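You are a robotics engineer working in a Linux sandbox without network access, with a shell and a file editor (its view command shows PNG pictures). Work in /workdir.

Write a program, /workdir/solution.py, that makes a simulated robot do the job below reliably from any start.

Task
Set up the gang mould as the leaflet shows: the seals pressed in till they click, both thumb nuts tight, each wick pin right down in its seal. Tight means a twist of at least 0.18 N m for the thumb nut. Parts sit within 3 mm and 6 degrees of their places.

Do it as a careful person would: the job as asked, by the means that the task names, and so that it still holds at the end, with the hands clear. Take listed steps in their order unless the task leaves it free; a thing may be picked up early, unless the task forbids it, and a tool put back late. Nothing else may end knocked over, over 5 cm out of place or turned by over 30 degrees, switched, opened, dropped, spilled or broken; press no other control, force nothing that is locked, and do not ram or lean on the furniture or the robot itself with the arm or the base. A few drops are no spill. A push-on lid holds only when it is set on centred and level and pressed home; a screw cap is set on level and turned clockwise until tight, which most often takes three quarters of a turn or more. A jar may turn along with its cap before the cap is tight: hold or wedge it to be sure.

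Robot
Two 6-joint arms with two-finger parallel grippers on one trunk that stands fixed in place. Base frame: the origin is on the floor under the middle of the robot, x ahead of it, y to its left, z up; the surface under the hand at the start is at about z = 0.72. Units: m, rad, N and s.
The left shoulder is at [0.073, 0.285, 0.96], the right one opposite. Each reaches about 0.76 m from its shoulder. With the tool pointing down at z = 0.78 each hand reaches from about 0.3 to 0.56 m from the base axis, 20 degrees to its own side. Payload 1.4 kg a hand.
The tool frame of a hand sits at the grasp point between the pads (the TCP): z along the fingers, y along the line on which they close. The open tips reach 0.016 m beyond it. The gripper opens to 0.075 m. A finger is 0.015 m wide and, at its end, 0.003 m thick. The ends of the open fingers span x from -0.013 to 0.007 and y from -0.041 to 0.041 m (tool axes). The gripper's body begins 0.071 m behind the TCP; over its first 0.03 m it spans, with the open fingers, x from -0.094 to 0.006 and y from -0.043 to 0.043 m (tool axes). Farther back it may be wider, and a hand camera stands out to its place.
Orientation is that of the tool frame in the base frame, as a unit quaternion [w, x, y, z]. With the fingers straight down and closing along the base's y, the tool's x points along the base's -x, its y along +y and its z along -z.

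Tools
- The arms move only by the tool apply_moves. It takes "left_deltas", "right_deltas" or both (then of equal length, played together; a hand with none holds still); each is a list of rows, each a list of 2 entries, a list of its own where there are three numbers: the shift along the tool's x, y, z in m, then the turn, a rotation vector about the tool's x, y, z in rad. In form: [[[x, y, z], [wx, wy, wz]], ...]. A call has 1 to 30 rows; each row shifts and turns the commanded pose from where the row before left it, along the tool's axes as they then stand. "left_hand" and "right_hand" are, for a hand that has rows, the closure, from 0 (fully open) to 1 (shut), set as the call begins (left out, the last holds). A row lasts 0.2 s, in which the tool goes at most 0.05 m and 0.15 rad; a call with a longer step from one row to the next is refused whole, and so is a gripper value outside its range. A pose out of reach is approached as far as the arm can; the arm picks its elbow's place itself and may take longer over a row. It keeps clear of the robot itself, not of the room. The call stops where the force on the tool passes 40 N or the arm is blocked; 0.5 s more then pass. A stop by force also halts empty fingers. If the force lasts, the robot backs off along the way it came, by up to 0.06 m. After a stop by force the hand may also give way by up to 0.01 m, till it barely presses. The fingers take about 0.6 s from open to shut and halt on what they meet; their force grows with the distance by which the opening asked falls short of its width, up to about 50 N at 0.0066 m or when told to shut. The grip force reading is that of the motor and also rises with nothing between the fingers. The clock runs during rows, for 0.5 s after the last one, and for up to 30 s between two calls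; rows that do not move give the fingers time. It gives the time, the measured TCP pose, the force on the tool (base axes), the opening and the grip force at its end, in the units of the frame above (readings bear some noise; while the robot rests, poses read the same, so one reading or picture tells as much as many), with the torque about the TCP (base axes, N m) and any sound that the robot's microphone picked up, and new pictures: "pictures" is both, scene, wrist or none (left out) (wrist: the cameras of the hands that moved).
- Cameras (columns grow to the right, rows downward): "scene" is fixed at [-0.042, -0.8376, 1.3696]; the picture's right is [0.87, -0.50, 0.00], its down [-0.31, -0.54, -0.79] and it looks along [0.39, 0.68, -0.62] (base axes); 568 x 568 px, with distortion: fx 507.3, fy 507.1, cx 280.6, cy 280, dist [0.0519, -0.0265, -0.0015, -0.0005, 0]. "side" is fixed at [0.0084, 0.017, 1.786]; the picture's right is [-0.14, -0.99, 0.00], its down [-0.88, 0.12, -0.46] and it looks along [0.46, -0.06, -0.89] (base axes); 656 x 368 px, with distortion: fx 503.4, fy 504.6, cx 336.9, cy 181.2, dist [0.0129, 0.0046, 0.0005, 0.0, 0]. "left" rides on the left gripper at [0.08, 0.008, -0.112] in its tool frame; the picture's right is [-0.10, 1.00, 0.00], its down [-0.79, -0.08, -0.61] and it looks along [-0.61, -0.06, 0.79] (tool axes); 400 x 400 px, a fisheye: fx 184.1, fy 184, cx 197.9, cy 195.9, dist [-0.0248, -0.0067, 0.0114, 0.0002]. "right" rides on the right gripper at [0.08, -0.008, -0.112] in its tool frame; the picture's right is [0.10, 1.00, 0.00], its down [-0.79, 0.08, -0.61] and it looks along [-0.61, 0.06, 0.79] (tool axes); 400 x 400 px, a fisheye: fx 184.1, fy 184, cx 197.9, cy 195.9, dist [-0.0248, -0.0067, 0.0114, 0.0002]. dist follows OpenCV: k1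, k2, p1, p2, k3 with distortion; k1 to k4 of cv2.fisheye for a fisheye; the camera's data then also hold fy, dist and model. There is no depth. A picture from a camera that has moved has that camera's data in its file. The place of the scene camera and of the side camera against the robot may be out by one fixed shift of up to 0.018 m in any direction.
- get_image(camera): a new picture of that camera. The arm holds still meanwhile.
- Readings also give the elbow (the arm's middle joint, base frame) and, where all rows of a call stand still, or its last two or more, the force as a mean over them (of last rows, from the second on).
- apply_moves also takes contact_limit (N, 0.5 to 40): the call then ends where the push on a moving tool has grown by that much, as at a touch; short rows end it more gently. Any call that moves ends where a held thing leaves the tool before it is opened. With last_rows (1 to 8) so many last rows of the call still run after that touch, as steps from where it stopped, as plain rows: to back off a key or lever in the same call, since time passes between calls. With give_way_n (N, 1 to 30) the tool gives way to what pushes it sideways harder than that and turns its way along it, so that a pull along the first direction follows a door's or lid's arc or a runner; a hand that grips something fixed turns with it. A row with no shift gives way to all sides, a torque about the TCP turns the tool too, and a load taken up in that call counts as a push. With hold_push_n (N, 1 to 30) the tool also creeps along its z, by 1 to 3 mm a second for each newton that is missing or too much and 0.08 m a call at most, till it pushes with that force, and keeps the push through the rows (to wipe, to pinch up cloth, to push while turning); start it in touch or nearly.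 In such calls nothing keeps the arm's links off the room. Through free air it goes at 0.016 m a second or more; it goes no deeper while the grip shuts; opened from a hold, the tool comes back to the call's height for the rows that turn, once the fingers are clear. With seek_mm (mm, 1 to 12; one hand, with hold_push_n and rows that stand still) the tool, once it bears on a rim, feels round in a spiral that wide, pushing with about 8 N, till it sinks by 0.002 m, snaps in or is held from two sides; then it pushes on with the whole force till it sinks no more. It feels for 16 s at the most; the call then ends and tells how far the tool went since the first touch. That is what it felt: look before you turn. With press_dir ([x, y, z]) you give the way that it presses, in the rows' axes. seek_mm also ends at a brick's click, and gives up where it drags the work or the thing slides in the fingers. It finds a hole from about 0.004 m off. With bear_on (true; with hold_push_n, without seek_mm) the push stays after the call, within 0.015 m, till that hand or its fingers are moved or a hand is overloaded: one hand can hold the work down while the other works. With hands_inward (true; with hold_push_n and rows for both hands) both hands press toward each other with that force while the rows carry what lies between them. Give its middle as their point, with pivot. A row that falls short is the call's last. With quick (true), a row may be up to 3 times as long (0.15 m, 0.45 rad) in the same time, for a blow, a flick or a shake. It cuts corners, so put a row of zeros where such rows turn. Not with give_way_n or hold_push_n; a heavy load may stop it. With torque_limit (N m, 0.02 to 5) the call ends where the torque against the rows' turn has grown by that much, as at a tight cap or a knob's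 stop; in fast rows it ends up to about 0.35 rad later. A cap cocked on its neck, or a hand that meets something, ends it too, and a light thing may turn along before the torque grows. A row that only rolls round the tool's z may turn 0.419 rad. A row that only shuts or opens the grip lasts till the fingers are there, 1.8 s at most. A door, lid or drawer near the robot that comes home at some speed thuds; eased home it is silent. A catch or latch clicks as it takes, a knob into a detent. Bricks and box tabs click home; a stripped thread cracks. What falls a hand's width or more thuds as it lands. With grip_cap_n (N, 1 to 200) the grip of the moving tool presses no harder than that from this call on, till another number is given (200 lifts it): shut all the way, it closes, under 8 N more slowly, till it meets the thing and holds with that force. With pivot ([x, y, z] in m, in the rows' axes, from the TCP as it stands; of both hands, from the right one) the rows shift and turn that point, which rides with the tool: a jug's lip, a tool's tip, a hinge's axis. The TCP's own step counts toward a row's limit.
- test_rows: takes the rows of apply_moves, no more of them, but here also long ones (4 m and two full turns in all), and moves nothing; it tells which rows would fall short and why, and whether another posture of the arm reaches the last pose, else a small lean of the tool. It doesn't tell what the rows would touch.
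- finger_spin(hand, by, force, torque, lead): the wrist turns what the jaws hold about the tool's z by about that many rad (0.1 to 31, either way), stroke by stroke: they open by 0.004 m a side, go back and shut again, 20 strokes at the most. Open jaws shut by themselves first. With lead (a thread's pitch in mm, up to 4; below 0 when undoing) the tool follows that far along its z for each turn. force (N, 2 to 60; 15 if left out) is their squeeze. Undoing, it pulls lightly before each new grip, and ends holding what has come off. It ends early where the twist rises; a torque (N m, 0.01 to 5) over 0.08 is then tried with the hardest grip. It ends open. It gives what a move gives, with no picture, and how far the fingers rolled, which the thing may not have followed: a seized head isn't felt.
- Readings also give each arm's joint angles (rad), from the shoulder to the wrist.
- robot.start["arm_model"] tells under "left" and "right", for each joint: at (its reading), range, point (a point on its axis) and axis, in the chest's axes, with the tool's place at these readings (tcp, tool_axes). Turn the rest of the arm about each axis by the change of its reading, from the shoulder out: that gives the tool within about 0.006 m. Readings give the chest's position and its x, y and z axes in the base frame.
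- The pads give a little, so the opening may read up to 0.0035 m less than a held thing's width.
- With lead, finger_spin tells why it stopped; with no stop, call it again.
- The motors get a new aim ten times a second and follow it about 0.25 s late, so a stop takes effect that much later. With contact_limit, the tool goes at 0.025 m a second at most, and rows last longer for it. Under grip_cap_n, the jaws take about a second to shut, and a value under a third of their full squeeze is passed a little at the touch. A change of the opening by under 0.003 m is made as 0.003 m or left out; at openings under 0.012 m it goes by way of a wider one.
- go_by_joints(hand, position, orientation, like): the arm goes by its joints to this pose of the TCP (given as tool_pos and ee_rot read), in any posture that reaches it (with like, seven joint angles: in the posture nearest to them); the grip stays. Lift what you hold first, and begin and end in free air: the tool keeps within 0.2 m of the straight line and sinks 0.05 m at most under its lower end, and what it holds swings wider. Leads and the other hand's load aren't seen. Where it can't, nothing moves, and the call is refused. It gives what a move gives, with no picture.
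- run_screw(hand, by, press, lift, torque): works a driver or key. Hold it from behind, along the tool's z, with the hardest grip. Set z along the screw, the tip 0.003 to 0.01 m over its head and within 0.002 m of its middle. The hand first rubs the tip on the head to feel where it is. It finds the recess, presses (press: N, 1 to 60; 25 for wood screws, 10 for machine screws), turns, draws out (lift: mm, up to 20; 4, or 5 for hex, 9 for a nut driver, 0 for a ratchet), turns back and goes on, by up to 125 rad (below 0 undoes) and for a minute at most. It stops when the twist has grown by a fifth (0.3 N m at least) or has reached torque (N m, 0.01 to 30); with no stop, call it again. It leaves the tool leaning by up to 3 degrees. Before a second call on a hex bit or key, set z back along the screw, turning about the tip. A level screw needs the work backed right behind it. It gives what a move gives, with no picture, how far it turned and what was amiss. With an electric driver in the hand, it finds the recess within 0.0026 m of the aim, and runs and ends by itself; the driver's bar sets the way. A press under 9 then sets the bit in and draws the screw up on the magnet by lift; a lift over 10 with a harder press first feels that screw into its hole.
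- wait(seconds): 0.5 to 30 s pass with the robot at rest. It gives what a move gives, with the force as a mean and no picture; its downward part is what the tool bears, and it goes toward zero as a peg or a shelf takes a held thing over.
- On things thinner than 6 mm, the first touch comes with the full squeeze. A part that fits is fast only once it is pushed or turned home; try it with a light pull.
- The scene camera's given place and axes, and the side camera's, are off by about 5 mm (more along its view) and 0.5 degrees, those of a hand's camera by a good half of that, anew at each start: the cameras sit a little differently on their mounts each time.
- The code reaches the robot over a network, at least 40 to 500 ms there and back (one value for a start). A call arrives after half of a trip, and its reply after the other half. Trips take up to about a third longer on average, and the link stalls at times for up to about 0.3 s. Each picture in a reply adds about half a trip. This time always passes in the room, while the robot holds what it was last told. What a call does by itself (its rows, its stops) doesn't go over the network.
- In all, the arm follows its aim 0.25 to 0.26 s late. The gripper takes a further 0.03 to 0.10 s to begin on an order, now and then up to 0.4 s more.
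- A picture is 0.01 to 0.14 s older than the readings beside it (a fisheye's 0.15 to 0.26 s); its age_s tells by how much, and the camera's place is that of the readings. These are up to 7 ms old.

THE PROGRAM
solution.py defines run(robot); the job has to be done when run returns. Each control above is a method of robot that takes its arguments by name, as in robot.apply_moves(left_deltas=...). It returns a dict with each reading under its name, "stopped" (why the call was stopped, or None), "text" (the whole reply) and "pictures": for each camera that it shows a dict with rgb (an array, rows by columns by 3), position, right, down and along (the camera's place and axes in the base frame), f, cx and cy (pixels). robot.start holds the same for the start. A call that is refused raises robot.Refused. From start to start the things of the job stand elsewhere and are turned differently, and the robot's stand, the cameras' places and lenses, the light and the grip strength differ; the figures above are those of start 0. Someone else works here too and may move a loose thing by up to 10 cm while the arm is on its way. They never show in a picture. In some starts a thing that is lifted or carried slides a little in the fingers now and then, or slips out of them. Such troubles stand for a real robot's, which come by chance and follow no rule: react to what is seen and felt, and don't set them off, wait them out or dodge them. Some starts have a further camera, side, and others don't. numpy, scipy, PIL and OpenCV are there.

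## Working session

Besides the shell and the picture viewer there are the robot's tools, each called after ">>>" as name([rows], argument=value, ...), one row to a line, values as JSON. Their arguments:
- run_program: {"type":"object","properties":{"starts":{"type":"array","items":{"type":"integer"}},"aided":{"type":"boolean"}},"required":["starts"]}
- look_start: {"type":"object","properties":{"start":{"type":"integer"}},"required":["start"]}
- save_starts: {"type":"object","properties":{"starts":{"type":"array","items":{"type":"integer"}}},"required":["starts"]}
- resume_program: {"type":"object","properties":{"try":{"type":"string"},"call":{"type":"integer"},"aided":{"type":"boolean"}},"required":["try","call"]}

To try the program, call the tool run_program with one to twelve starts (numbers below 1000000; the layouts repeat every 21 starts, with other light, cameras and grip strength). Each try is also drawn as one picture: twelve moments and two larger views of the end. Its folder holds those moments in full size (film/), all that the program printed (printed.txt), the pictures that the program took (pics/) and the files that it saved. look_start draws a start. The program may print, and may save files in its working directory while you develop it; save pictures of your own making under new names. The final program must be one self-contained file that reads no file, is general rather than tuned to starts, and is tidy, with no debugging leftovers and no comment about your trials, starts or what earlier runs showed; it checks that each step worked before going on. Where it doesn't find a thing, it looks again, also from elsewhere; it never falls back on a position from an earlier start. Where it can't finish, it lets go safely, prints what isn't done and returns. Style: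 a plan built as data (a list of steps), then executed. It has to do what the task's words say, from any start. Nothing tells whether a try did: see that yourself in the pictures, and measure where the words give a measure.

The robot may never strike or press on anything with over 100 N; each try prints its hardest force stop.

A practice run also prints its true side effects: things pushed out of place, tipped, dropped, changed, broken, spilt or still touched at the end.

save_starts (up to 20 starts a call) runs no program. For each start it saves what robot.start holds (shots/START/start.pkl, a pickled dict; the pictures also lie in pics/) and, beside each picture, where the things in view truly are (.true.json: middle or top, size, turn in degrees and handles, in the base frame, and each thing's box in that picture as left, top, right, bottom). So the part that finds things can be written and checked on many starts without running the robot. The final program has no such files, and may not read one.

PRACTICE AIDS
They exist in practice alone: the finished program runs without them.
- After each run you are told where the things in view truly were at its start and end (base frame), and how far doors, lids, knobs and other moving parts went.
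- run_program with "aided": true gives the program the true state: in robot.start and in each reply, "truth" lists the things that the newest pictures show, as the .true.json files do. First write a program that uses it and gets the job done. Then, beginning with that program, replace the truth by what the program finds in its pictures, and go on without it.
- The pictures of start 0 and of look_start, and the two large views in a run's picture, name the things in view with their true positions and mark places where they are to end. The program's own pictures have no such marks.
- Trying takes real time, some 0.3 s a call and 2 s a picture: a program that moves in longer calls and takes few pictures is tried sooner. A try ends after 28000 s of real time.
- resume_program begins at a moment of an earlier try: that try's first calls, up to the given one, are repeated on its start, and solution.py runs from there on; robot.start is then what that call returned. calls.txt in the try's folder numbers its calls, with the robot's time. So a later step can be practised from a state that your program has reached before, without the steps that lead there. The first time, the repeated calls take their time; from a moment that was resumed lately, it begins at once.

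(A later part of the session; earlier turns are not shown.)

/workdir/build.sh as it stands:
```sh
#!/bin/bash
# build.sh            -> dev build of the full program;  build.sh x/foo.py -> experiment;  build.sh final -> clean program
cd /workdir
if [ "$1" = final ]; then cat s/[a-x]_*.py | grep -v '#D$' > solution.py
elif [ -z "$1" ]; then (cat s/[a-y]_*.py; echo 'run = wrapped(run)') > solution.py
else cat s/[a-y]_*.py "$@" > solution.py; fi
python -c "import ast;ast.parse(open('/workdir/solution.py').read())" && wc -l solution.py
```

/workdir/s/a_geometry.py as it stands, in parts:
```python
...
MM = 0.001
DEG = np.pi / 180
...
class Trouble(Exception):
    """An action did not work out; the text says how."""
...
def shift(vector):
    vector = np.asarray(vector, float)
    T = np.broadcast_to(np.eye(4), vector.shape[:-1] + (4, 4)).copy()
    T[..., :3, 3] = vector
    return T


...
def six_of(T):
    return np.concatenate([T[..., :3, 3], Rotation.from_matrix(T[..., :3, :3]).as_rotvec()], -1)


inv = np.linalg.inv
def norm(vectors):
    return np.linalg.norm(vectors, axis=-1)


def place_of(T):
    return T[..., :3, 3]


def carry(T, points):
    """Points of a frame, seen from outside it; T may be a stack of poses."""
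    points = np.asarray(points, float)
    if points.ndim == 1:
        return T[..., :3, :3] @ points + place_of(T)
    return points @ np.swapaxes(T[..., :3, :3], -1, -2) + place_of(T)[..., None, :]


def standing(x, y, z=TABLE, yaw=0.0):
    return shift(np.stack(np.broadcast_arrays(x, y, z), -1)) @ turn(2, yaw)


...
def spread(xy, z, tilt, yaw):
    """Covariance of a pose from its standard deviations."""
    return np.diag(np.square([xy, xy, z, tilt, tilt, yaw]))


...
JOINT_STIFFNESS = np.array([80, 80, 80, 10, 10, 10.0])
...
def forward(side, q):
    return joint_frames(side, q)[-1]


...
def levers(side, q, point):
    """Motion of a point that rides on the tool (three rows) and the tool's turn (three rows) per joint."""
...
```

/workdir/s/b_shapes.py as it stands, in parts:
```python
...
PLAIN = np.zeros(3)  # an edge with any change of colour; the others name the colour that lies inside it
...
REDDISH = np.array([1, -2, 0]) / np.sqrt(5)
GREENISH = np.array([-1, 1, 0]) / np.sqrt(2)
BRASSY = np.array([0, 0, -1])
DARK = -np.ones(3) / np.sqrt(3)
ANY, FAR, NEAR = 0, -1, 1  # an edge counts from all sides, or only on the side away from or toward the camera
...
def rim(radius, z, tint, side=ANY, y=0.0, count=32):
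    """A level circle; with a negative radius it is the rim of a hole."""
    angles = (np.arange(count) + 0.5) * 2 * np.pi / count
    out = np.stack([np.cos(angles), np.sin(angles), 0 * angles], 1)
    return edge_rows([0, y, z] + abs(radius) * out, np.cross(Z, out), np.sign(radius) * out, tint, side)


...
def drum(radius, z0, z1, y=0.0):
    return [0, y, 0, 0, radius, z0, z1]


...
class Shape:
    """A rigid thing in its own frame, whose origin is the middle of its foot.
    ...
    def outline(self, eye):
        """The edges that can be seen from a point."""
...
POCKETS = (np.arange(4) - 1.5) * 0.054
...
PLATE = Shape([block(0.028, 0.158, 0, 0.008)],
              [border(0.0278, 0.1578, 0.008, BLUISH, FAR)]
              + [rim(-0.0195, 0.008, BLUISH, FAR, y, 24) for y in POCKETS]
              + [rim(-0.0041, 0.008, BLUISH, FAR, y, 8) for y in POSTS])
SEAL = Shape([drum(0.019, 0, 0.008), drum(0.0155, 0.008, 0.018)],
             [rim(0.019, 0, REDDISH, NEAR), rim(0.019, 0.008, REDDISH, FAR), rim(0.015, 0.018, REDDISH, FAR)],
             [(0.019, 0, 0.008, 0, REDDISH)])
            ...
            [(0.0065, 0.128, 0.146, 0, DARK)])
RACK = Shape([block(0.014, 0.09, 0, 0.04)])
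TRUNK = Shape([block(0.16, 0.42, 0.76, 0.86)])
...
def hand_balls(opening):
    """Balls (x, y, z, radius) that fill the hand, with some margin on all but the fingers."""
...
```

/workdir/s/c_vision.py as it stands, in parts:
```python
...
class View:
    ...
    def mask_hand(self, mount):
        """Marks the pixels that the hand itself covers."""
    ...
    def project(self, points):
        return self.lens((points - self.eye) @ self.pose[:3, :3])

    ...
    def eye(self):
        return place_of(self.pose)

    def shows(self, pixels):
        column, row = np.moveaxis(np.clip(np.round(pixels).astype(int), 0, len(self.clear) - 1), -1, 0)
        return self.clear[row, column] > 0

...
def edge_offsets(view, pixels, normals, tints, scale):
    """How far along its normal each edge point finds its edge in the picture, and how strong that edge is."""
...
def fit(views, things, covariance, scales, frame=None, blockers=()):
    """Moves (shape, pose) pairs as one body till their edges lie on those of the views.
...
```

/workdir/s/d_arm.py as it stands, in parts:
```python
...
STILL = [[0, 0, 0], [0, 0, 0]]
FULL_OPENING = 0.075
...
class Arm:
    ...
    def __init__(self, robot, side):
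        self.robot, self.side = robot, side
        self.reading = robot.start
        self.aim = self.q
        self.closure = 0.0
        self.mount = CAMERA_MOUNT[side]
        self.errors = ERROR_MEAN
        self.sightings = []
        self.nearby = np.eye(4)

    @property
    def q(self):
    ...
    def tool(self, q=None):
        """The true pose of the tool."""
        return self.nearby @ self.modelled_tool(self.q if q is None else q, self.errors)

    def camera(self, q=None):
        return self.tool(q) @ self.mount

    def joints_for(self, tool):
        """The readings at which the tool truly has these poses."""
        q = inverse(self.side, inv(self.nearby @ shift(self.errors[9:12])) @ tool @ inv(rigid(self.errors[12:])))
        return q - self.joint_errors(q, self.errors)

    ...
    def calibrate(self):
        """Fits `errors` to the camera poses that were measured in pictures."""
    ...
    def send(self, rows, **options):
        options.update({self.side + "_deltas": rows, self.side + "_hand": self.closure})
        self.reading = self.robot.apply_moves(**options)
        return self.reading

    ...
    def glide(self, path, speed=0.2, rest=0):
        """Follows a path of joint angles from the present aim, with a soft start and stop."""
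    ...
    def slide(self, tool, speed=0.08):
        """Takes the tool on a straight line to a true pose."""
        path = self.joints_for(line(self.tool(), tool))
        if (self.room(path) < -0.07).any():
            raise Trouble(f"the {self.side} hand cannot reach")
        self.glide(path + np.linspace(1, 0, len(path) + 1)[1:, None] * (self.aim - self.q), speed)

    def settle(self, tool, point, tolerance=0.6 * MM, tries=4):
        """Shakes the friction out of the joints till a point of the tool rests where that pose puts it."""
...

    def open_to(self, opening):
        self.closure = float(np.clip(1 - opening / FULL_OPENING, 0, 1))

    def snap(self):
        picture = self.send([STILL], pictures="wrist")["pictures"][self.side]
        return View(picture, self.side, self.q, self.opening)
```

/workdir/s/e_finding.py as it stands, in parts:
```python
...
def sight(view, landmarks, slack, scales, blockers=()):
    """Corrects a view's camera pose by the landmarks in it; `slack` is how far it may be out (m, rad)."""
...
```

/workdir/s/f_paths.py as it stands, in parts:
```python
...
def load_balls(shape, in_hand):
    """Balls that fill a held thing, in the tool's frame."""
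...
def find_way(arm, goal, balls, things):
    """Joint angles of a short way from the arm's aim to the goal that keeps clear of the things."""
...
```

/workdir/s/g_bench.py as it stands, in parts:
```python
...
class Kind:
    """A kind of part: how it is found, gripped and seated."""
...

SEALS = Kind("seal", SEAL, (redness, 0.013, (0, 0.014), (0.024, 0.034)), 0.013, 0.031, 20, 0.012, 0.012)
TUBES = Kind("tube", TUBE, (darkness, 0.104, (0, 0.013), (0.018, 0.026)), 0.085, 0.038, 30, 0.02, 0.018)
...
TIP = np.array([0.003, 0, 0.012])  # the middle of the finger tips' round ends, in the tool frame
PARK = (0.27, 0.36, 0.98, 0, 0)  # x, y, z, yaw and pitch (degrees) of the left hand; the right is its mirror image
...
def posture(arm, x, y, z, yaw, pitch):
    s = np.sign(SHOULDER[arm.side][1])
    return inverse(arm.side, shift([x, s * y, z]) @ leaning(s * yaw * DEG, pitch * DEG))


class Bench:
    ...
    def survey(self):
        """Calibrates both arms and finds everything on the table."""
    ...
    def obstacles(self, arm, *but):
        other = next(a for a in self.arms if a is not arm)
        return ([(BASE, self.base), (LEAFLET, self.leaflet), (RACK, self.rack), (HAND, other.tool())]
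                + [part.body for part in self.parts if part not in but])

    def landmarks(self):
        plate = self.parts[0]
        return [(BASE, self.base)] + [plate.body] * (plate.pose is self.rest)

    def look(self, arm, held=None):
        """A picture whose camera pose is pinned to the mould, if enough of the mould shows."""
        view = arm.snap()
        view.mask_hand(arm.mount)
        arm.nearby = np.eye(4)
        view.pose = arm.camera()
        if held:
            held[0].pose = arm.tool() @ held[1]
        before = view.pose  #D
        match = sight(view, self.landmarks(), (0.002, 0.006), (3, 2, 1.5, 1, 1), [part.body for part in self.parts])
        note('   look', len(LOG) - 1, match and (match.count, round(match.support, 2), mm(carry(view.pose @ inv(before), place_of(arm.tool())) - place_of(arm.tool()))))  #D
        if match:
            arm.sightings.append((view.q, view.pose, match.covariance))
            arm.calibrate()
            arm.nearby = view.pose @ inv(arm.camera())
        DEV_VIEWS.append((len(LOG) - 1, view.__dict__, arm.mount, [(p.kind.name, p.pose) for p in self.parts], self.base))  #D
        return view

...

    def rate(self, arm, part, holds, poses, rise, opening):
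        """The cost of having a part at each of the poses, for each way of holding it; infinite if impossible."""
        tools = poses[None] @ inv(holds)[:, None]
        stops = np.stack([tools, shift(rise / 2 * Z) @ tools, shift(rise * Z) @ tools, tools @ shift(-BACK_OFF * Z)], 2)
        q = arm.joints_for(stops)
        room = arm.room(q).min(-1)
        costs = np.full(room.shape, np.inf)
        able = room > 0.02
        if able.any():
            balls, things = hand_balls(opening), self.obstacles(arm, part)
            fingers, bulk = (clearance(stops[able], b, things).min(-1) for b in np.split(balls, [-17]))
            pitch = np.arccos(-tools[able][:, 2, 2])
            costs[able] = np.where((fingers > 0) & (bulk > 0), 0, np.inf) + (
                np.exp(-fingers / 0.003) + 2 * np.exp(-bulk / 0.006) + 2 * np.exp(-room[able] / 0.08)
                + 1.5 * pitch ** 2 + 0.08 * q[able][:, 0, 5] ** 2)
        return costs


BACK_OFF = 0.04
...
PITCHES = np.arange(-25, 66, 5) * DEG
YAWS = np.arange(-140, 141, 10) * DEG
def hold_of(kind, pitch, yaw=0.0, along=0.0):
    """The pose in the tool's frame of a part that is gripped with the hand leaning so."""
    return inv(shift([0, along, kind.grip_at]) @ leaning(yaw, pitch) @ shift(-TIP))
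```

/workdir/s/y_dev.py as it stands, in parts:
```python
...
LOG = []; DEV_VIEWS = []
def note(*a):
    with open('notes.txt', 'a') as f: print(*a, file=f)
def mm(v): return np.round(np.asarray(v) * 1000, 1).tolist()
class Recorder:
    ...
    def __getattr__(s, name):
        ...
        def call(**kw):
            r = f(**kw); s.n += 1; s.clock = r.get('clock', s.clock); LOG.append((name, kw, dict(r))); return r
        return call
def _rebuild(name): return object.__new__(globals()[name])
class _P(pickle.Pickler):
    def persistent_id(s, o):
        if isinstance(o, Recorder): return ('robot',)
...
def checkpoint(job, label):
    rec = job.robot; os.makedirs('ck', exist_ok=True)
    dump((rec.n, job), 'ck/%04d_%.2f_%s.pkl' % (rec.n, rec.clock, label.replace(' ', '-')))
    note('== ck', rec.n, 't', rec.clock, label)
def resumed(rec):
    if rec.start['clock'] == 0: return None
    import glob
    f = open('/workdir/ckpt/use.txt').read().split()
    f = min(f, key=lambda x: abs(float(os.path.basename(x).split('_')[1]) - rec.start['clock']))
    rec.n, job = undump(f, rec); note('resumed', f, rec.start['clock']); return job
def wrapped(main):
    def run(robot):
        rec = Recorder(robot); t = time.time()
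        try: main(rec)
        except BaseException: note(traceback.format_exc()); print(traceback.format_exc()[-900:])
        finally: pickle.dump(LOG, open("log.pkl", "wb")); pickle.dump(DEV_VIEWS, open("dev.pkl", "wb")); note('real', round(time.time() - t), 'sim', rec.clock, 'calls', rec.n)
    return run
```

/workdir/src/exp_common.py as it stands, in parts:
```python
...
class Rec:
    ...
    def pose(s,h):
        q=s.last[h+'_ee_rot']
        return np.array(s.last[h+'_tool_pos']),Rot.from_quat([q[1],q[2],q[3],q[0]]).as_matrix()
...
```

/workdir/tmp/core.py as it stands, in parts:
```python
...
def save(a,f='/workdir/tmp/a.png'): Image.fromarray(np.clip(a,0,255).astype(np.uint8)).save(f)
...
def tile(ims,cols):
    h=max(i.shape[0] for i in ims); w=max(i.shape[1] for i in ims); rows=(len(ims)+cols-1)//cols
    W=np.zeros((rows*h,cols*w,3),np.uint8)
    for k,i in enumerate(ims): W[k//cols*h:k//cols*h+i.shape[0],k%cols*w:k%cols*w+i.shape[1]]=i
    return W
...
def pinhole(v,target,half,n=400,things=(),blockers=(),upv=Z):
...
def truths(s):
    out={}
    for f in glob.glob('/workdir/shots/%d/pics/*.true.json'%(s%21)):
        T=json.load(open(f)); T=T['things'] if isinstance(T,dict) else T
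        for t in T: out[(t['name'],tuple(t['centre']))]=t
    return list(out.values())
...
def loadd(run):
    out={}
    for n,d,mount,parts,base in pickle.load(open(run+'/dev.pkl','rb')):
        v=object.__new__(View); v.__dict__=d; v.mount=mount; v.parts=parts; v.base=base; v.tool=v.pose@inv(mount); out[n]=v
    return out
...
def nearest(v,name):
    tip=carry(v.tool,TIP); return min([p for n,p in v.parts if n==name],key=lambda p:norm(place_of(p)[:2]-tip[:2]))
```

View /workdir/tmp/a.png

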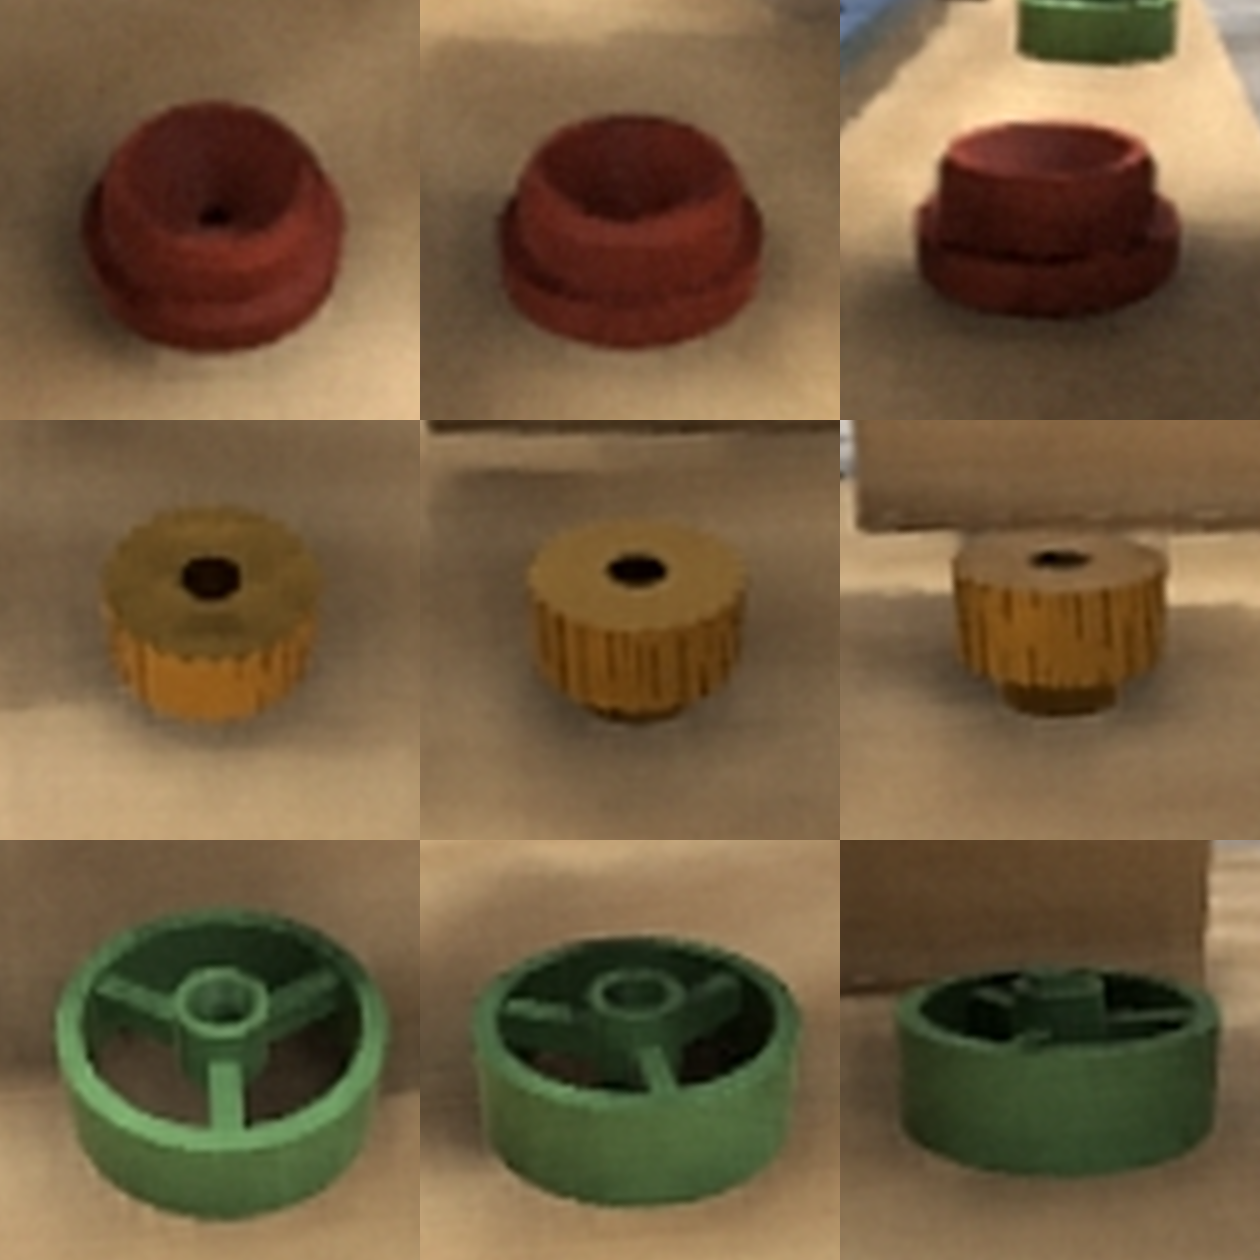

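```bash
cd /workdir && cat > tmp/v1.py <<'E'
exec(open('/workdir/tmp/core.py').read())
D=loadd('runs/009_start9'); ims=[]
for n in (36,44,54):
    v=D[n]; p=nearest(v,'tube'); ims.append(pinhole(v,carry(p,[0,0,.075]),.05,420))
for n in (122,132):
    v=D[n]; p=nearest(v,'pin'); ims.append(pinhole(v,carry(p,[0,0,.125]),.03,420))
v=D[132]; ims.append(pinhole(v,carry(p,[0,0,.04]),.04,420))
v=D[135]; ims.append(pinhole(v,carry(v.base,[0,-.027,.016]),.035,420))
v=D[141]; ims.append(pinhole(v,carry(v.base,[0,-.14,.12]),.03,420))
v=D[143]; ims.append(pinhole(v,carry(v.base,[0,-.14,.12]),.03,420))
save(tile(ims,3))
E
python tmp/v1.py
```

```text
(no output)
```

View /workdir/tmp/a.png

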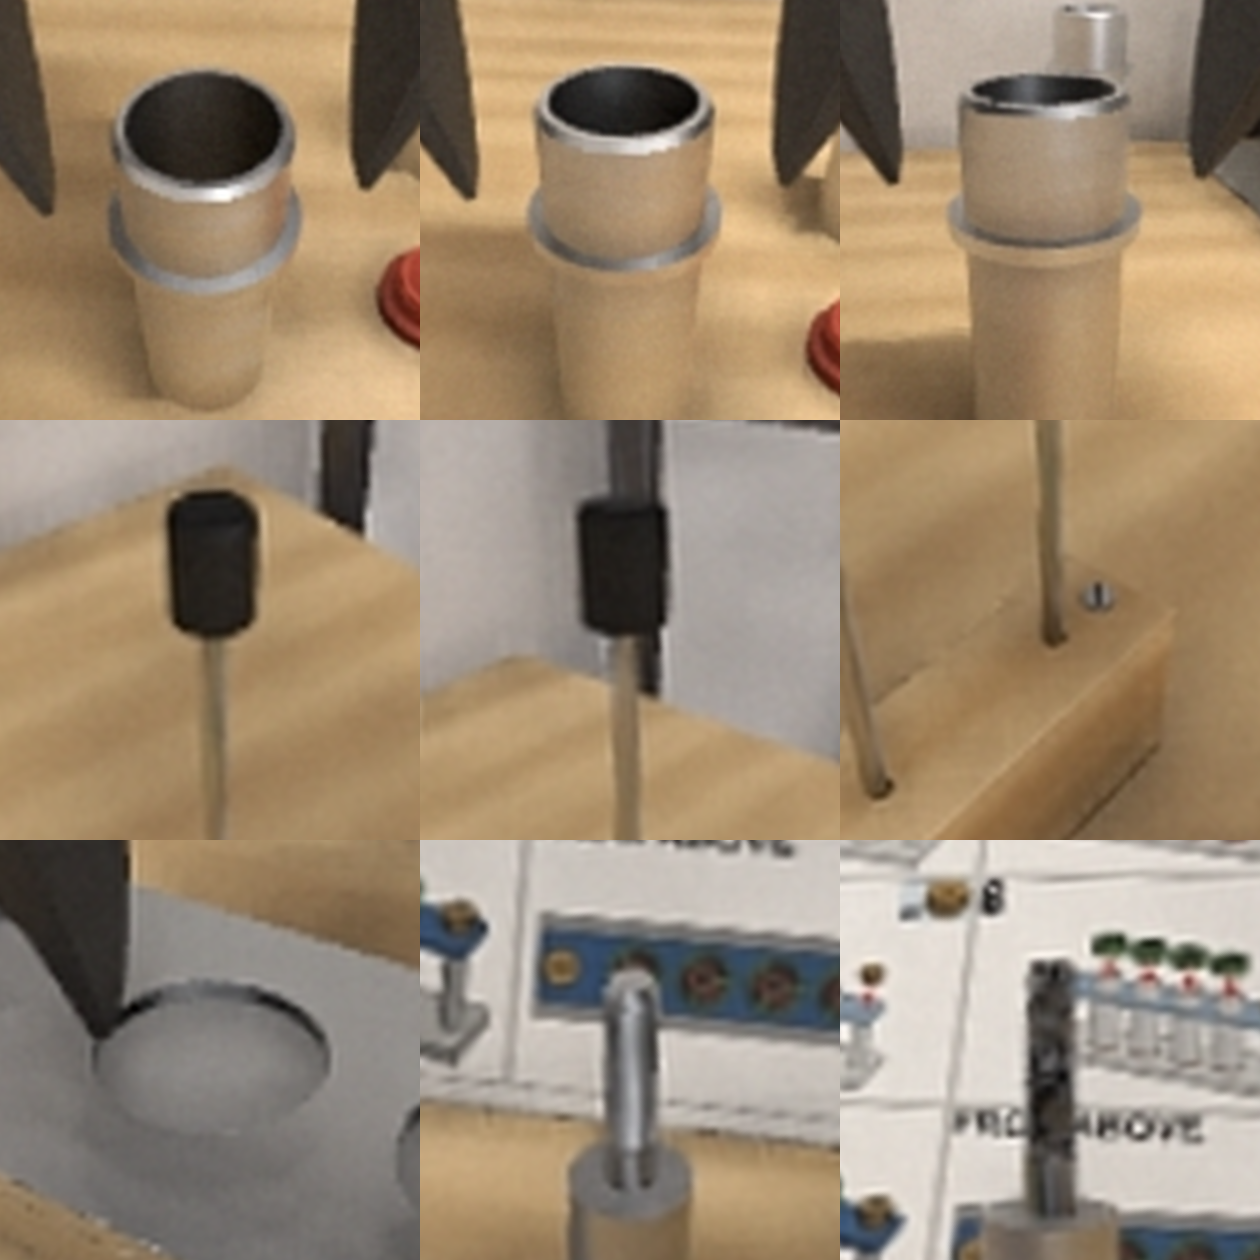

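```bash
cd /workdir && cat > tmp/v2.py <<'E'
exec(open('/workdir/tmp/core.py').read())
from scipy.optimize import least_squares
D=loadd('runs/009_start9')
def refine(name,ns,build,p0,fixed,sz=.0007):
    V=[D[n] for n in ns]; P=[nearest(v,name) for v in V]; keys=[k for k in p0 if k not in fixed]; p=dict(p0)
    P=[fit([v],[(build(**p),q)],spread(.003,1e-5,1e-5,1e-5),(4,3,2,1.5,1)).pose for v,q in zip(V,P)]; P0=list(P)
    for sc in (2,1.5,1,1,1):
        J=[];r=[];w=[]
        for i,(v,q) in enumerate(zip(V,P)):
            sh=build(**p); eye=carry(inv(q),v.eye)
            def rows_of(s):
                s=Shape([drum(1e-6,-1,-.9)],[s.edges],s.flanks); s.edges=s.edges.copy(); s.edges[:,12]=0; return s.outline(eye)
            R=rows_of(sh); vis=sh.outline(eye); keep=(norm(R[:,None,:3]-vis[None,:,:3]).min(1)<1e-7); pts=carry(q,R[:,:3]); px=v.project(pts); keep&=v.shows(px)
            t=v.project(pts+1e-5*R[:,3:6]@q[:3,:3].T)-px; n=t[:,::-1]*[-1,1]; n/=norm(n)[:,None]; n*=np.sign((n*(v.project(pts+1e-5*R[:,6:9]@q[:3,:3].T)-px)).sum(1))[:,None]
            off,st=edge_offsets(v,px,n,R[:,9:12],sc); j=np.zeros((len(px),len(keys)+3*len(V)))
            for a,k in enumerate(keys): j[:,a]=((v.project(carry(q,rows_of(build(**{**p,k:p[k]+1e-4}))[:,:3]))-px)*n).sum(1)/1e-4
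            for a in range(3): j[:,len(keys)+3*i+a]=((v.project(pts+1e-6*np.eye(3)[a])-px)*n).sum(1)/1e-3
            J.append(j[keep]); r.append(off[keep]); w.append((st/(st+6))[keep])
        J,r,w=map(np.concatenate,(J,r,w)); prior=np.diag([1/4]*len(keys)+[1/9,1/9,1/(sz*1000)**2]*len(V)); x0=np.r_[[p[k]-p0[k] for k in keys],np.ravel([(place_of(a)-place_of(b))*1000 for a,b in zip(P,P0)])]; d=np.zeros(len(x0))
        for _ in range(5):
            W=w/(1+((r-J@d)/(.5*sc))**2)**2/(.5*sc)**2; H=(J.T*W)@J+prior; d=np.linalg.solve(H,(J.T*W)@r-prior@x0)
        for a,k in enumerate(keys): p[k]+=d[a]
        P=[shift(d[len(keys)+3*i:][:3]/1000)@q for i,q in enumerate(P)]
    sd=np.sqrt(np.diag(inv(H))); print(name,{k:(round(float(p[k]),2),round(float(sd[a]),2)) for a,k in enumerate(keys)},'inl',np.mean(abs(r-J@d)<.7).round(2),[mmm(place_of(q)) for q in P])
    return [pinhole(v,carry(q,[0,0,dict(tube=.08,pin=.13).get(name,.009)]),.045 if name=='tube' else .03,300,[(build(**p),q)]) for v,q in zip(V,P)]
def mmm(v): return np.round(v*1000,1).tolist()
m=MM; ims=[]
def seal(R,h,r,h2,r2,H,rf): return Shape([drum(R*m,0,h*m),drum(r*m,h*m,h2*m)],[rim(R*m,0,REDDISH,NEAR),rim(R*m,h*m,REDDISH,FAR),rim(r2*m,H*m,REDDISH,FAR),rim(r*m,h*m,PLAIN,NEAR),rim(-rf*m,H*m,PLAIN,NEAR)],[(R*m,0,h*m,0,REDDISH),(r*m,(h+2)*m,h2*m,0,REDDISH)])
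ims+=refine('seal',(2,6,16,19,26),seal,dict(R=19,h=6,r=16,h2=15,r2=14,H=18,rf=12.5),('R','h2'))[1:]
def nut(R,h,r,H,rh): return Shape([drum(R*m,h*m,H*m),drum(r*m,0,h*m)],[rim(R*m,h*m,BRASSY,NEAR),rim(R*m,H*m,PLAIN),rim(-rh*m,H*m,-DARK,count=12),rim(r*m,0,PLAIN,NEAR,count=16)],[(R*m,h*m,H*m,0,BRASSY),(r*m,0,h*m,0,PLAIN)])
ims+=refine('nut',(58,68,65,75,78,85),nut,dict(R=15,h=6,r=8,H=21,rh=4),())[2:]
def cap(R,H,ri,rh,Hh): return Shape([drum(R*m,0,H*m)],[rim(R*m,0,GREENISH,NEAR),rim(R*m,H*m,GREENISH,FAR),rim(-ri*m,H*m,PLAIN),rim(rh*m,Hh*m,PLAIN,FAR,count=16)],[(R*m,0,H*m,0,GREENISH)])
ims+=refine('cap',(88,95,102,105,112),cap,dict(R=23,H=15,ri=19.6,rh=6.5,Hh=19),('R',))[1:]
def tube(R,H,ri,Rf,hf,hc,rc): return Shape([drum(R*m,0,hc*m),drum(Rf*m,(hf-3)*m,hf*m)],[rim(-ri*m,H*m,-DARK),rim(R*m,hc*m,PLAIN,NEAR),rim(Rf*m,hf*m,PLAIN),rim(R*m,hf*m+1e-4,PLAIN,NEAR),rim(R*m,0,PLAIN,NEAR)],[(R*m,(hf+2)*m,.101,0,PLAIN),(R*m,.002,.07,0,PLAIN)])
ims+=refine('tube',(29,36,44,47,54),tube,dict(R=19,H=104,ri=16.5,Rf=23,hf=77,hc=102,rc=17),('R','H','rc'))[1:]
def pin(R,h,H,r): return Shape([drum(R*m,h*m,H*m)],[rim(R*m,h*m,DARK,NEAR,count=12),rim(R*m,H*m,DARK,FAR,count=12)],[(R*m,h*m,H*m,0,DARK),(r*m,.04,.126,0,PLAIN)])
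ims+=refine('pin',(115,122,125,132),pin,dict(R=6.5,h=128,H=146,r=1.6),('H',),.002)
save(tile(ims,4))
E
python tmp/v2.py; python - <<'E'
exec(open('/workdir/tmp/core.py').read())
print({t['name']:(t['size'],t['centre'][2]) for t in truths(9)})
E
```

```text
seal {'h': (7.04, 0.2), 'r': (15.59, 0.12), 'r2': (14.09, 0.15), 'H': (16.63, 0.19), 'rf': (14.04, 0.15)} inl 0.88 [[458.7, 207.2, 719.3], [459.0, 207.6, 719.5], [292.7, 333.2, 720.1], [262.2, 77.1, 720.2], [261.9, 77.6, 720.7]]
nut {'R': (14.61, 0.07), 'h': (7.47, 0.29), 'r': (8.11, 0.26), 'H': (20.38, 0.22), 'rh': (3.98, 0.08)} inl 0.9 [[378.9, -333.1, 720.1], [462.8, -292.2, 719.9], [379.4, -333.7, 719.8], [461.5, -293.4, 720.3], [463.0, -292.5, 719.7], [461.3, -293.8, 720.5]]
cap {'H': (15.63, 0.16), 'ri': (19.51, 0.07), 'rh': (6.48, 0.21), 'Hh': (18.85, 0.27)} inl 0.91 [[417.6, -483.7, 719.1], [417.9, -483.6, 719.4], [417.5, -482.8, 719.5], [499.1, -397.1, 719.7], [499.6, -398.2, 719.7]]
tube {'ri': (15.71, 0.06), 'Rf': (22.75, 0.07), 'hf': (75.94, 0.1), 'hc': (102.08, 0.1)} inl 0.89 [[388.0, 389.6, 720.4], [387.5, 389.5, 720.6], [387.9, 389.5, 720.9], [486.2, 299.0, 720.4], [486.9, 298.8, 720.3]]
pin {'R': (5.9, 0.11), 'h': (129.53, 0.31), 'r': (1.71, 0.05)} inl 0.81 [[572.7, -401.4, 723.0], [572.2, -401.4, 722.9], [571.6, -398.7, 722.8], [571.2, -398.7, 722.2]]
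{'mould tube': ([0.046, 0.046, 0.104], 0.772), 'centring cap': ([0.046, 0.046, 0.019], 0.729), 'wick pin': ([0.013, 0.013, 0.146], 0.797), 'clamp plate': ([0.316, 0.056, 0.008], 0.736), 'tip seal': ([0.038, 0.038, 0.018], 0.729)}
```

View /workdir/tmp/a.png

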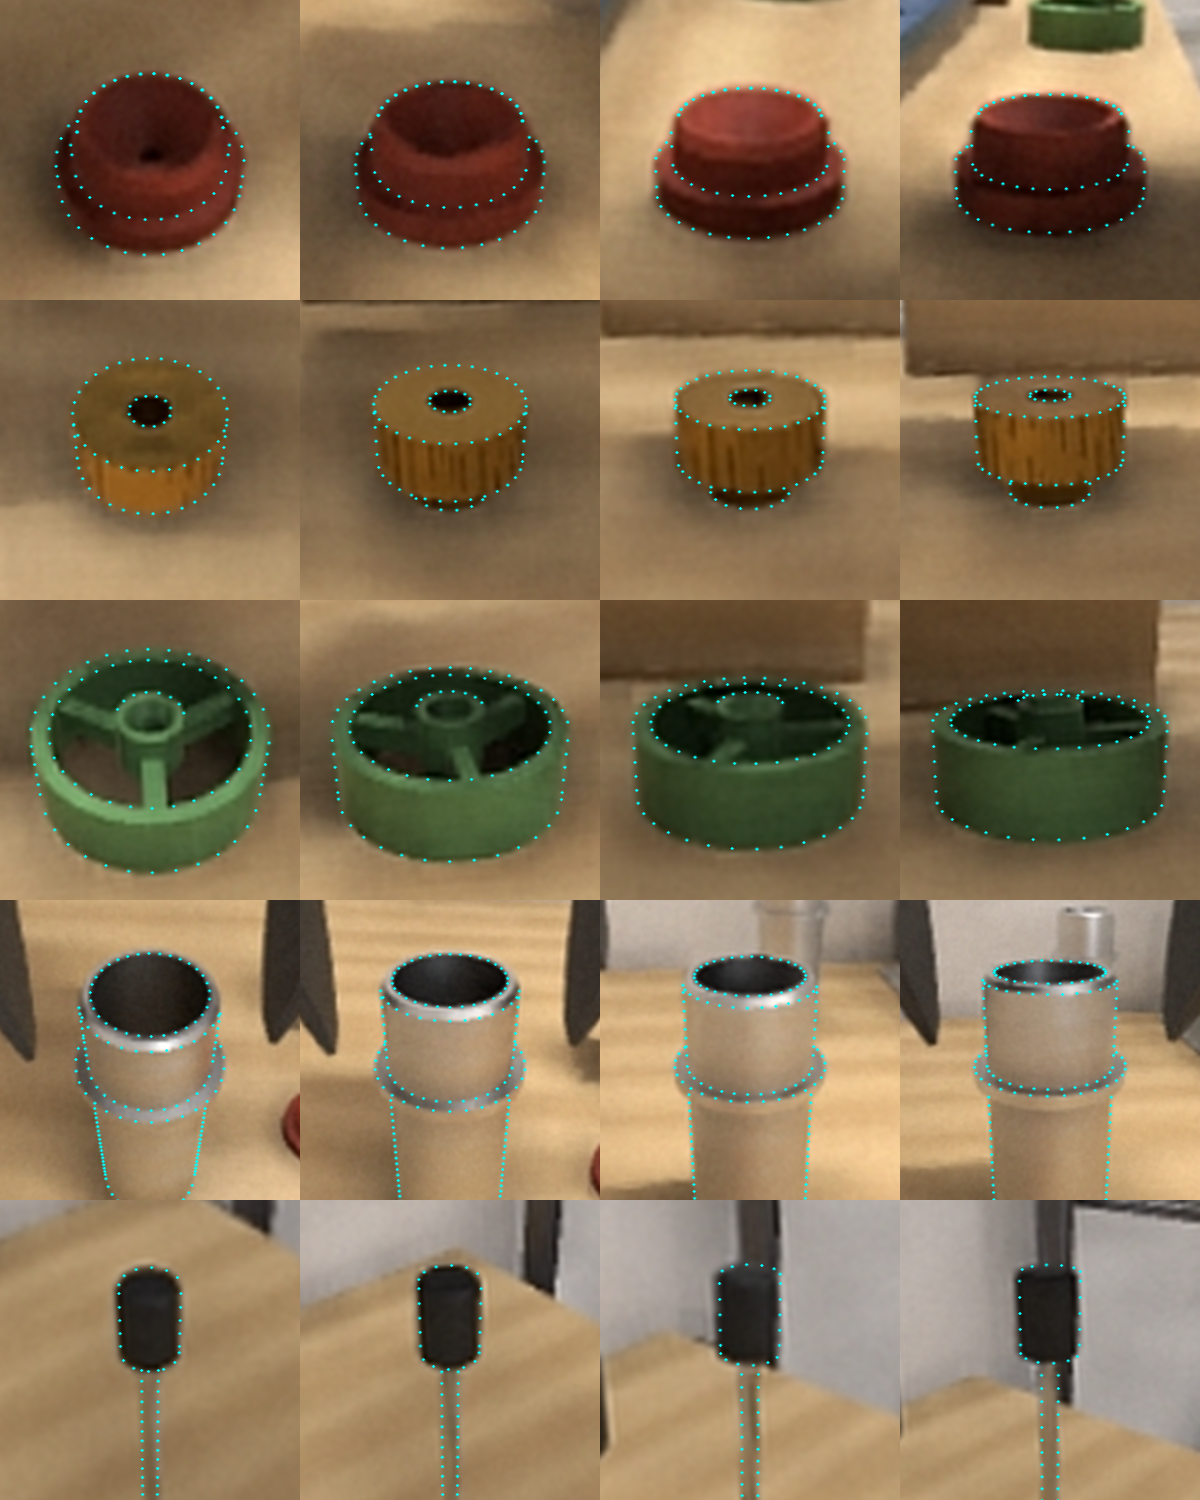

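```bash
cd /workdir && cat > tmp/ed.py <<'E'
def sub(f,a,b,n=1):
    f='/workdir/s/'+f; s=open(f).read(); assert s.count(a)>=1,(f,a); open(f,'w').write(s.replace(a,b) if n==0 else s.replace(a,b,n))
def between(f,a,b,new):
    "replaces from the start of a up to (not including) b; b=None: to the end"
    f='/workdir/s/'+f; s=open(f).read(); i=s.index(a); j=len(s) if b is None else s.index(b,i+1); open(f,'w').write(s[:i]+new+s[j:])
E
python - <<'E'
exec(open('/workdir/tmp/ed.py').read())
between('b_shapes.py','SEAL = Shape','RACK = Shape','''SEAL = Shape([drum(0.019, 0, 0.007), drum(0.0156, 0.007, 0.015), drum(0.013, 0.015, 0.0166)],
             [rim(0.019, 0, REDDISH, NEAR), rim(0.019, 0.007, REDDISH, FAR), rim(0.0141, 0.0166, REDDISH, FAR),
              rim(0.0156, 0.00704, PLAIN, NEAR)],
             [(0.019, 0, 0.007, 0, REDDISH), (0.0156, 0.009, 0.015, 0, REDDISH)])
TUBE = Shape([drum(0.019, 0, 0.102), drum(0.0228, 0.073, 0.076), drum(0.017, 0.102, 0.104)],
             [rim(-0.0157, 0.104, -DARK), rim(0.019, 0.102, PLAIN, NEAR), rim(0.02275, 0.076, PLAIN),
              rim(0.019, 0.0761, PLAIN, NEAR), rim(0.019, 0, PLAIN, NEAR)],
             [(0.019, 0.078, 0.101, 0, PLAIN), (0.019, 0.002, 0.07, 0, PLAIN)])
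CAP = Shape([drum(0.023, 0, 0.0156), drum(0.0065, 0.0156, 0.019)],
            [rim(0.023, 0, GREENISH, NEAR), rim(0.023, 0.0156, GREENISH, FAR), rim(-0.0195, 0.0156, PLAIN)],
            [(0.023, 0, 0.0156, 0, GREENISH)])
NUT = Shape([drum(0.0146, 0.0075, 0.0204), drum(0.0081, 0, 0.0075)],
            [rim(0.0146, 0.0075, BRASSY, NEAR), rim(0.0146, 0.0204, PLAIN), rim(-0.004, 0.0204, -DARK, count=12),
             rim(0.0081, 0, PLAIN, NEAR, count=16)],
            [(0.0146, 0.0075, 0.0204, 0, BRASSY), (0.0081, 0, 0.0075, 0, PLAIN)])
PIN = Shape([drum(0.006, 0.1295, 0.146), drum(0.0015, 0, 0.1295)],
            [rim(0.006, 0.1295, DARK, NEAR, count=12), rim(0.006, 0.146, DARK, FAR, count=12)],
            [(0.006, 0.1295, 0.146, 0, DARK), (0.0017, 0.003, 0.126, 0, PLAIN)])
''')
between('g_bench.py','SEALS = Kind','TIP =','''SEALS = Kind("seal", SEAL, (redness, 0.013, (0, 0.014), (0.024, 0.034)), 0.0135, 0.031, 30, 0.013, 0.003)
TUBES = Kind("tube", TUBE, (darkness, 0.104, (0, 0.013), (0.018, 0.026)), 0.085, 0.038, 30, 0.02, 0.011)
PLATES = Kind("plate", PLATE, (), 0.002, 0.056, 200, 0.0965, 0.037)
NUTS = Kind("nut", NUT, (brassiness, 0.015, (0.004, 0.013), (0.021, 0.03)), 0.012, 0.029, 25, 0.1045, 0.029)
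CAPS = Kind("cap", CAP, (greenness, 0.013, (0.01, 0.022), (0.03, 0.04)), 0.0075, 0.046, 20, 0.114, 0.01)
PINS = Kind("pin", PIN, (darkness, 0.141, (0, 0.006), (0.012, 0.02)), 0.1335, 0.012, 30, 0.015, 0.118, 0.045)

''')
between('g_bench.py','    def look(','    def rate(','''    def look(self, arm):
        """A picture whose camera pose is pinned to the mould, if enough of the mould shows."""
        view = arm.snap()
        view.mask_hand(arm.mount)
        arm.nearby = np.eye(4)
        view.pose = arm.camera()
        if arm.part:
            arm.part.pose = arm.tool() @ arm.hold
        before = view.pose  #D
        match = sight(view, self.landmarks(), (0.002, 0.006), (3, 2, 1.5, 1, 1), [part.body for part in self.parts])
        note('   look', len(LOG) - 1, match and (match.count, f2(match.support), mm(carry(view.pose @ inv(before), place_of(arm.tool())) - place_of(arm.tool()))))  #D
        if match:
            arm.sightings.append((view.q, view.pose, match.covariance))
            arm.calibrate()
            arm.nearby = view.pose @ inv(arm.camera())
        DEV_VIEWS.append((len(LOG) - 1, view.__dict__, arm.mount, [(p.kind.name, p.pose) for p in self.parts], self.base))  #D
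        return view

    def travel(self, arm, tool):
        """Takes the hand, and what it holds, by a free way to a pose."""
        arm.nearby = np.eye(4)
        balls = hand_balls(max(arm.opening, FULL_OPENING * (1 - arm.closure)))
        if arm.part:
            balls = np.vstack([balls, load_balls(arm.part.kind.shape, arm.hold)])
        arm.glide(find_way(arm, arm.joints_for(tool), balls, self.obstacles(arm, arm.part)))

    def park(self, arm):
        arm.nearby = np.eye(4)
        if abs(arm.aim - posture(arm, *PARK)).max() > 0.1:
            self.travel(arm, arm.tool(posture(arm, *PARK)))

''')
sub('d_arm.py','        self.nearby = np.eye(4)\n','        self.nearby = np.eye(4)\n        self.part = self.hold = None\n')
sub('d_arm.py','''    def open_to(''','''    def pressing(self, q, point, force):
        """The aim at which the arm, held at joints q, presses with that force at a point of the tool."""
        return q + np.asarray(force) @ levers(self.side, q, carry(forward(self.side, q), point))[:3] / JOINT_STIFFNESS

    def load(self, point):
        """The force and torque with which a point of the tool presses, from how far the joints lag."""
        lever = levers(self.side, self.q, carry(forward(self.side, self.q), point))
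        return np.linalg.solve(lever.T, JOINT_STIFFNESS * (self.aim - self.q))

    def grip(self, force):
        self.closure = 1.0
        self.send([STILL] * 3, grip_cap_n=force)

    def open_to(''')
sub('y_dev.py','def mm(v)','def f2(v): return np.round(np.asarray(v, float), 2).tolist()\ndef mm(v)')
sub('y_dev.py','''LOG.append((name, kw, dict(r))); return r''','''LOG.append((name, kw, dict(r)))
            for line in r.get('text', '').split('\\n'):
                if not line.startswith(('clock', 'left_', 'right_', 'chest', 'left joints allow', 'right joints allow')) and line.strip(): note('   !', len(LOG) - 1, line[:260])
            return r''')
E
cat > s/h_handling.py <<'E'
# ---------------------------------------------------------------- taking and placing

HOVER = 0.005


class Fitter(Bench):
    """Takes parts up and brings them to their places."""

    def locate(self, part, view):
        """Measures a standing part in a close view."""
        others = [other.body for other in self.parts if other is not part]
        match = fit([view], [part.body], spread(0.004, 0.001, 1e-5, 1e-5), (6, 4, 3, 2, 1.5, 1), blockers=others)
        note('   locate', part.kind.name, match.count, f2(match.support), mm(place_of(match.pose) - place_of(part.pose)))  #D
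        if match.support < 0.45:
            raise Trouble(f"the {part.kind.name} is not where it was")
        part.pose = match.pose

    def measure_hold(self, arm):
        """Measures how the part lies between the fingers."""
        view, part = self.look(arm), arm.part
        frame = arm.tool() @ shift(TIP)
        slack = np.diag(np.square([0.002, 0.0005, 0.002, 0.01, 0.03, 0.01]))
        others = [other.body for other in self.parts if other is not part]
        match = fit([view], [(part.kind.shape, arm.tool() @ arm.hold)], slack, (4, 3, 2, 1.5, 1), frame, others)
        note('   hold', match.count, f2(match.support), mm(six_of(inv(frame) @ match.pose)))  #D
        if match.support < 0.45:
            raise Trouble(f"the {part.kind.name} is not seen in the hand")
        arm.hold = shift(TIP) @ inv(frame) @ match.pose @ shift(-TIP) @ arm.hold
        part.pose = arm.tool() @ arm.hold

    def pick(self, arm, part, hold, yaw):
        kind = part.kind

        def grasp():
            return standing(*place_of(part.pose), yaw) @ inv(hold)

        arm.open_to(kind.width + 0.02)
        self.travel(arm, grasp() @ shift(-BACK_OFF * Z))
        self.locate(part, self.look(arm))
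        arm.slide(grasp())
        self.locate(part, self.look(arm))
        arm.slide(grasp())
        arm.settle(grasp(), TIP, 1.2 * MM)
        arm.grip(kind.squeeze)
        note('   gripped', mm(arm.opening), arm.reading[arm.side + '_grasp_force'])  #D
        if abs(arm.opening - kind.width) > 0.005:
            raise Trouble(f"the fingers missed the {kind.name}")
        arm.part, arm.hold = part, inv(arm.tool()) @ standing(*place_of(part.pose), yaw)
        arm.hold = shift(-carry(arm.hold, kind.grip_at * Z)[1] * Y) @ arm.hold
        arm.slide(shift(kind.exit * Z) @ arm.tool())
        self.measure_hold(arm)

    def steer(self, arm, pose, tolerance=0.8 * MM):
        """Brings the held part to a pose in free air, by eye."""
        for _ in range(4):
            self.measure_hold(arm)
            miss = place_of(arm.part.pose) - place_of(pose)
            note('   steer', mm(miss), mm(arm.part.pose[:2, 2]))  #D
            if norm(miss * [1, 1, 0.3]) < tolerance:
                break
            arm.slide(pose @ inv(arm.hold))
            arm.settle(pose @ inv(arm.hold), place_of(arm.hold), tolerance, 3)

    def let_go(self, arm, margin=0.008):
        part = arm.part
        arm.glide([arm.q])
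        part.pose = arm.tool() @ arm.hold
        arm.open_to(arm.opening + margin)
        arm.part = None
        arm.send([STILL] * 2)
        arm.slide(arm.tool() @ shift(-BACK_OFF * Z))
E
cat > x/e2.py <<'E'
def tr(b, arm, name):
    t = [t for t in arm.reading.get('truth', []) if name in t['name']]
    return [t['centre'] for t in t if abs(t['centre'][0] - b.base[0, 3]) < .04]
def main(robot):
    b = resumed(robot)
    if b is None:
        b = Fitter(robot); b.survey(); checkpoint(b, 'surveyed')
    b.__class__ = Fitter
    L, R = b.arms
    for a in b.arms: a.part = a.hold = None
    for kind in (SEALS,):
      for y in POCKETS:
        seat = b.base @ shift([0, y, kind.seat]); best = []
        H = hold_of(kind, PITCHES); t0 = time.process_time()
        for arm in (L,):
            for p in b.parts:
                if p.kind is kind and not p.seated:
                    c1 = b.rate(arm, p, H, standing(*place_of(p.pose), YAWS), kind.exit, kind.width + .02)
                    if not best: c2 = b.rate(arm, p, H, standing(*place_of(seat), YAWS), kind.entry + HOVER, kind.width + .008)
                    c = c1.min(1) + c2.min(1); k = c.argmin(); best.append((c[k], arm, p, k, YAWS[c1[k].argmin()], YAWS[c2[k].argmin()]))
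        c, arm, p, k, yaw1, yaw2 = min(best, key=lambda t: t[0]); note(kind.name, f2([c, PITCHES[k] / DEG, yaw1 / DEG, yaw2 / DEG, time.process_time() - t0]))
        b.pick(arm, p, H[k], yaw1)
        goal = standing(*place_of(seat), yaw2); hover = shift((kind.entry + HOVER) * Z) @ goal
        b.travel(arm, shift(.01 * Z) @ hover @ inv(arm.hold)); b.steer(arm, hover)
        foot = place_of(arm.hold); st = lambda s: note('  ', s, mm(carry(arm.tool(), foot) - place_of(goal)), mm((arm.tool() @ arm.hold)[:2, 2]), f2(arm.load(foot)[:3]), arm.reading[arm.side + '_wrist_force'])
        qg = arm.joints_for(goal @ inv(arm.hold))
        arm.slide(goal @ inv(arm.hold), .03); st('down')
        for F in (2, 5, 10, 15, 20):
            arm.glide([arm.pressing(qg, foot, -F * Z)], .1); st(F)
        b.look(arm); note(tr(b, arm, kind.name)); st('looked')
        b.let_go(arm); p.seated = True; v = b.look(arm); note(tr(b, arm, kind.name))
        m = fit([v], [(kind.shape, goal)], spread(.002, .002, .03, 1e-5), (3, 2, 1.5, 1)); note('  seen', mm(six_of(inv(goal) @ m.pose)), f2(m.support))
run = wrapped(main)
E
./build.sh x/e2.py && python tmp/replay.py runs/009_start9 0 2>&1 | tail -3
```

```text
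1178 solution.py
    r=dict(s.last); r['stopped']=None
TypeError: 'function' object is not iterable
```

>>> resume_program(try="007_start9", call=36, aided=true)

```text
start 9: the program ran to its end; ended at 107 s after 25 calls; force stops 0; side effects: gm seal1 is still touched; picture: runs/010_start9/film.png
truly, at the start (base frame, m): mould tube middle [0.404, 0.394, 0.772], turned 115.0 degrees; centring cap middle [0.636, -0.354, 0.729], turned 35.0 degrees; wick pin middle [0.559, -0.266, 0.797], turned -90.0 degrees; mould tube middle [0.335, 0.217, 0.772], turned -16.0 degrees; centring cap middle [0.486, -0.396, 0.729], turned -82.0 degrees; wick pin middle [0.559, -0.312, 0.797], turned -90.0 degrees; mould tube middle [0.5, 0.3, 0.772], turned -168.0 degrees; centring cap middle [0.263, -0.065, 0.729], turned -88.0 degrees; wick pin middle [0.56, -0.357, 0.797], turned -90.0 degrees; mould tube middle [0.689, 0.257, 0.772], turned 151.0 degrees; centring cap middle [0.402, -0.477, 0.729], turned 43.0 degrees; wick pin middle [0.561, -0.404, 0.797], turned -90.0 degrees; clamp plate middle [0.34, -0.035, 0.736], turned -90.0 degrees; tip seal middle [0.266, 0.09, 0.729], turned -69.0 degrees; tip seal middle [0.306, 0.341, 0.729], turned 119.0 degrees; tip seal middle [0.468, 0.211, 0.729], turned -86.0 degrees
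truly, at the end (base frame, m): mould tube middle [0.404, 0.394, 0.772], turned 115.0 degrees; centring cap middle [0.636, -0.354, 0.729], turned 35.0 degrees; wick pin middle [0.559, -0.266, 0.797], turned -90.0 degrees; mould tube middle [0.335, 0.217, 0.772], turned -16.0 degrees; centring cap middle [0.486, -0.396, 0.729], turned -82.0 degrees; wick pin middle [0.559, -0.312, 0.797], turned -90.0 degrees; mould tube middle [0.5, 0.3, 0.772], turned -168.0 degrees; centring cap middle [0.263, -0.065, 0.729], turned -88.0 degrees; wick pin middle [0.56, -0.357, 0.797], turned -90.0 degrees; mould tube middle [0.689, 0.257, 0.772], turned 151.0 degrees; centring cap middle [0.402, -0.477, 0.729], turned 43.0 degrees; wick pin middle [0.561, -0.404, 0.797], turned -90.0 degrees; clamp plate middle [0.34, -0.035, 0.736], turned -90.0 degrees; tip seal middle [0.475, -0.116, 0.742], turned -58.0 degrees; tip seal middle [0.306, 0.341, 0.729], turned 119.0 degrees; tip seal middle [0.468, 0.211, 0.729], turned -86.0 degrees
Traceback (most recent call last):
  File "solution.py", line 1142, in run
    try: main(rec)
         ~~~~^^^^^
  File "solution.py", line 1174, in main
    arm.glide([arm.pressing(qg, foot, -F * Z)], .1); st(F)
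    ~~~~~~~~~^^^^^^^^^^^^^^^^^^^^^^^^^^^^^^^^^^^^^^
  File "solution.py", line 584, in glide
    self.play(np.stack([np.interp(marks, rows, joint) for joint in path.T], 1), rest)
    ~~~~~~~~~^^^^^^^^^^^^^^^^^^^^^^^^^^^^^^^^^^^^^^^^^^^^^^^^^^^^^^^^^^^^^^^^^^^^^^^^
  File "solution.py", line 572, in play
    raise Trouble(f"the {self.side} arm stopped: {halted}")
<run_path>.Trouble: the left arm stopped: stopped in row 2 (left hand): the arm was blocked; the commanded pose is now the measured one
```

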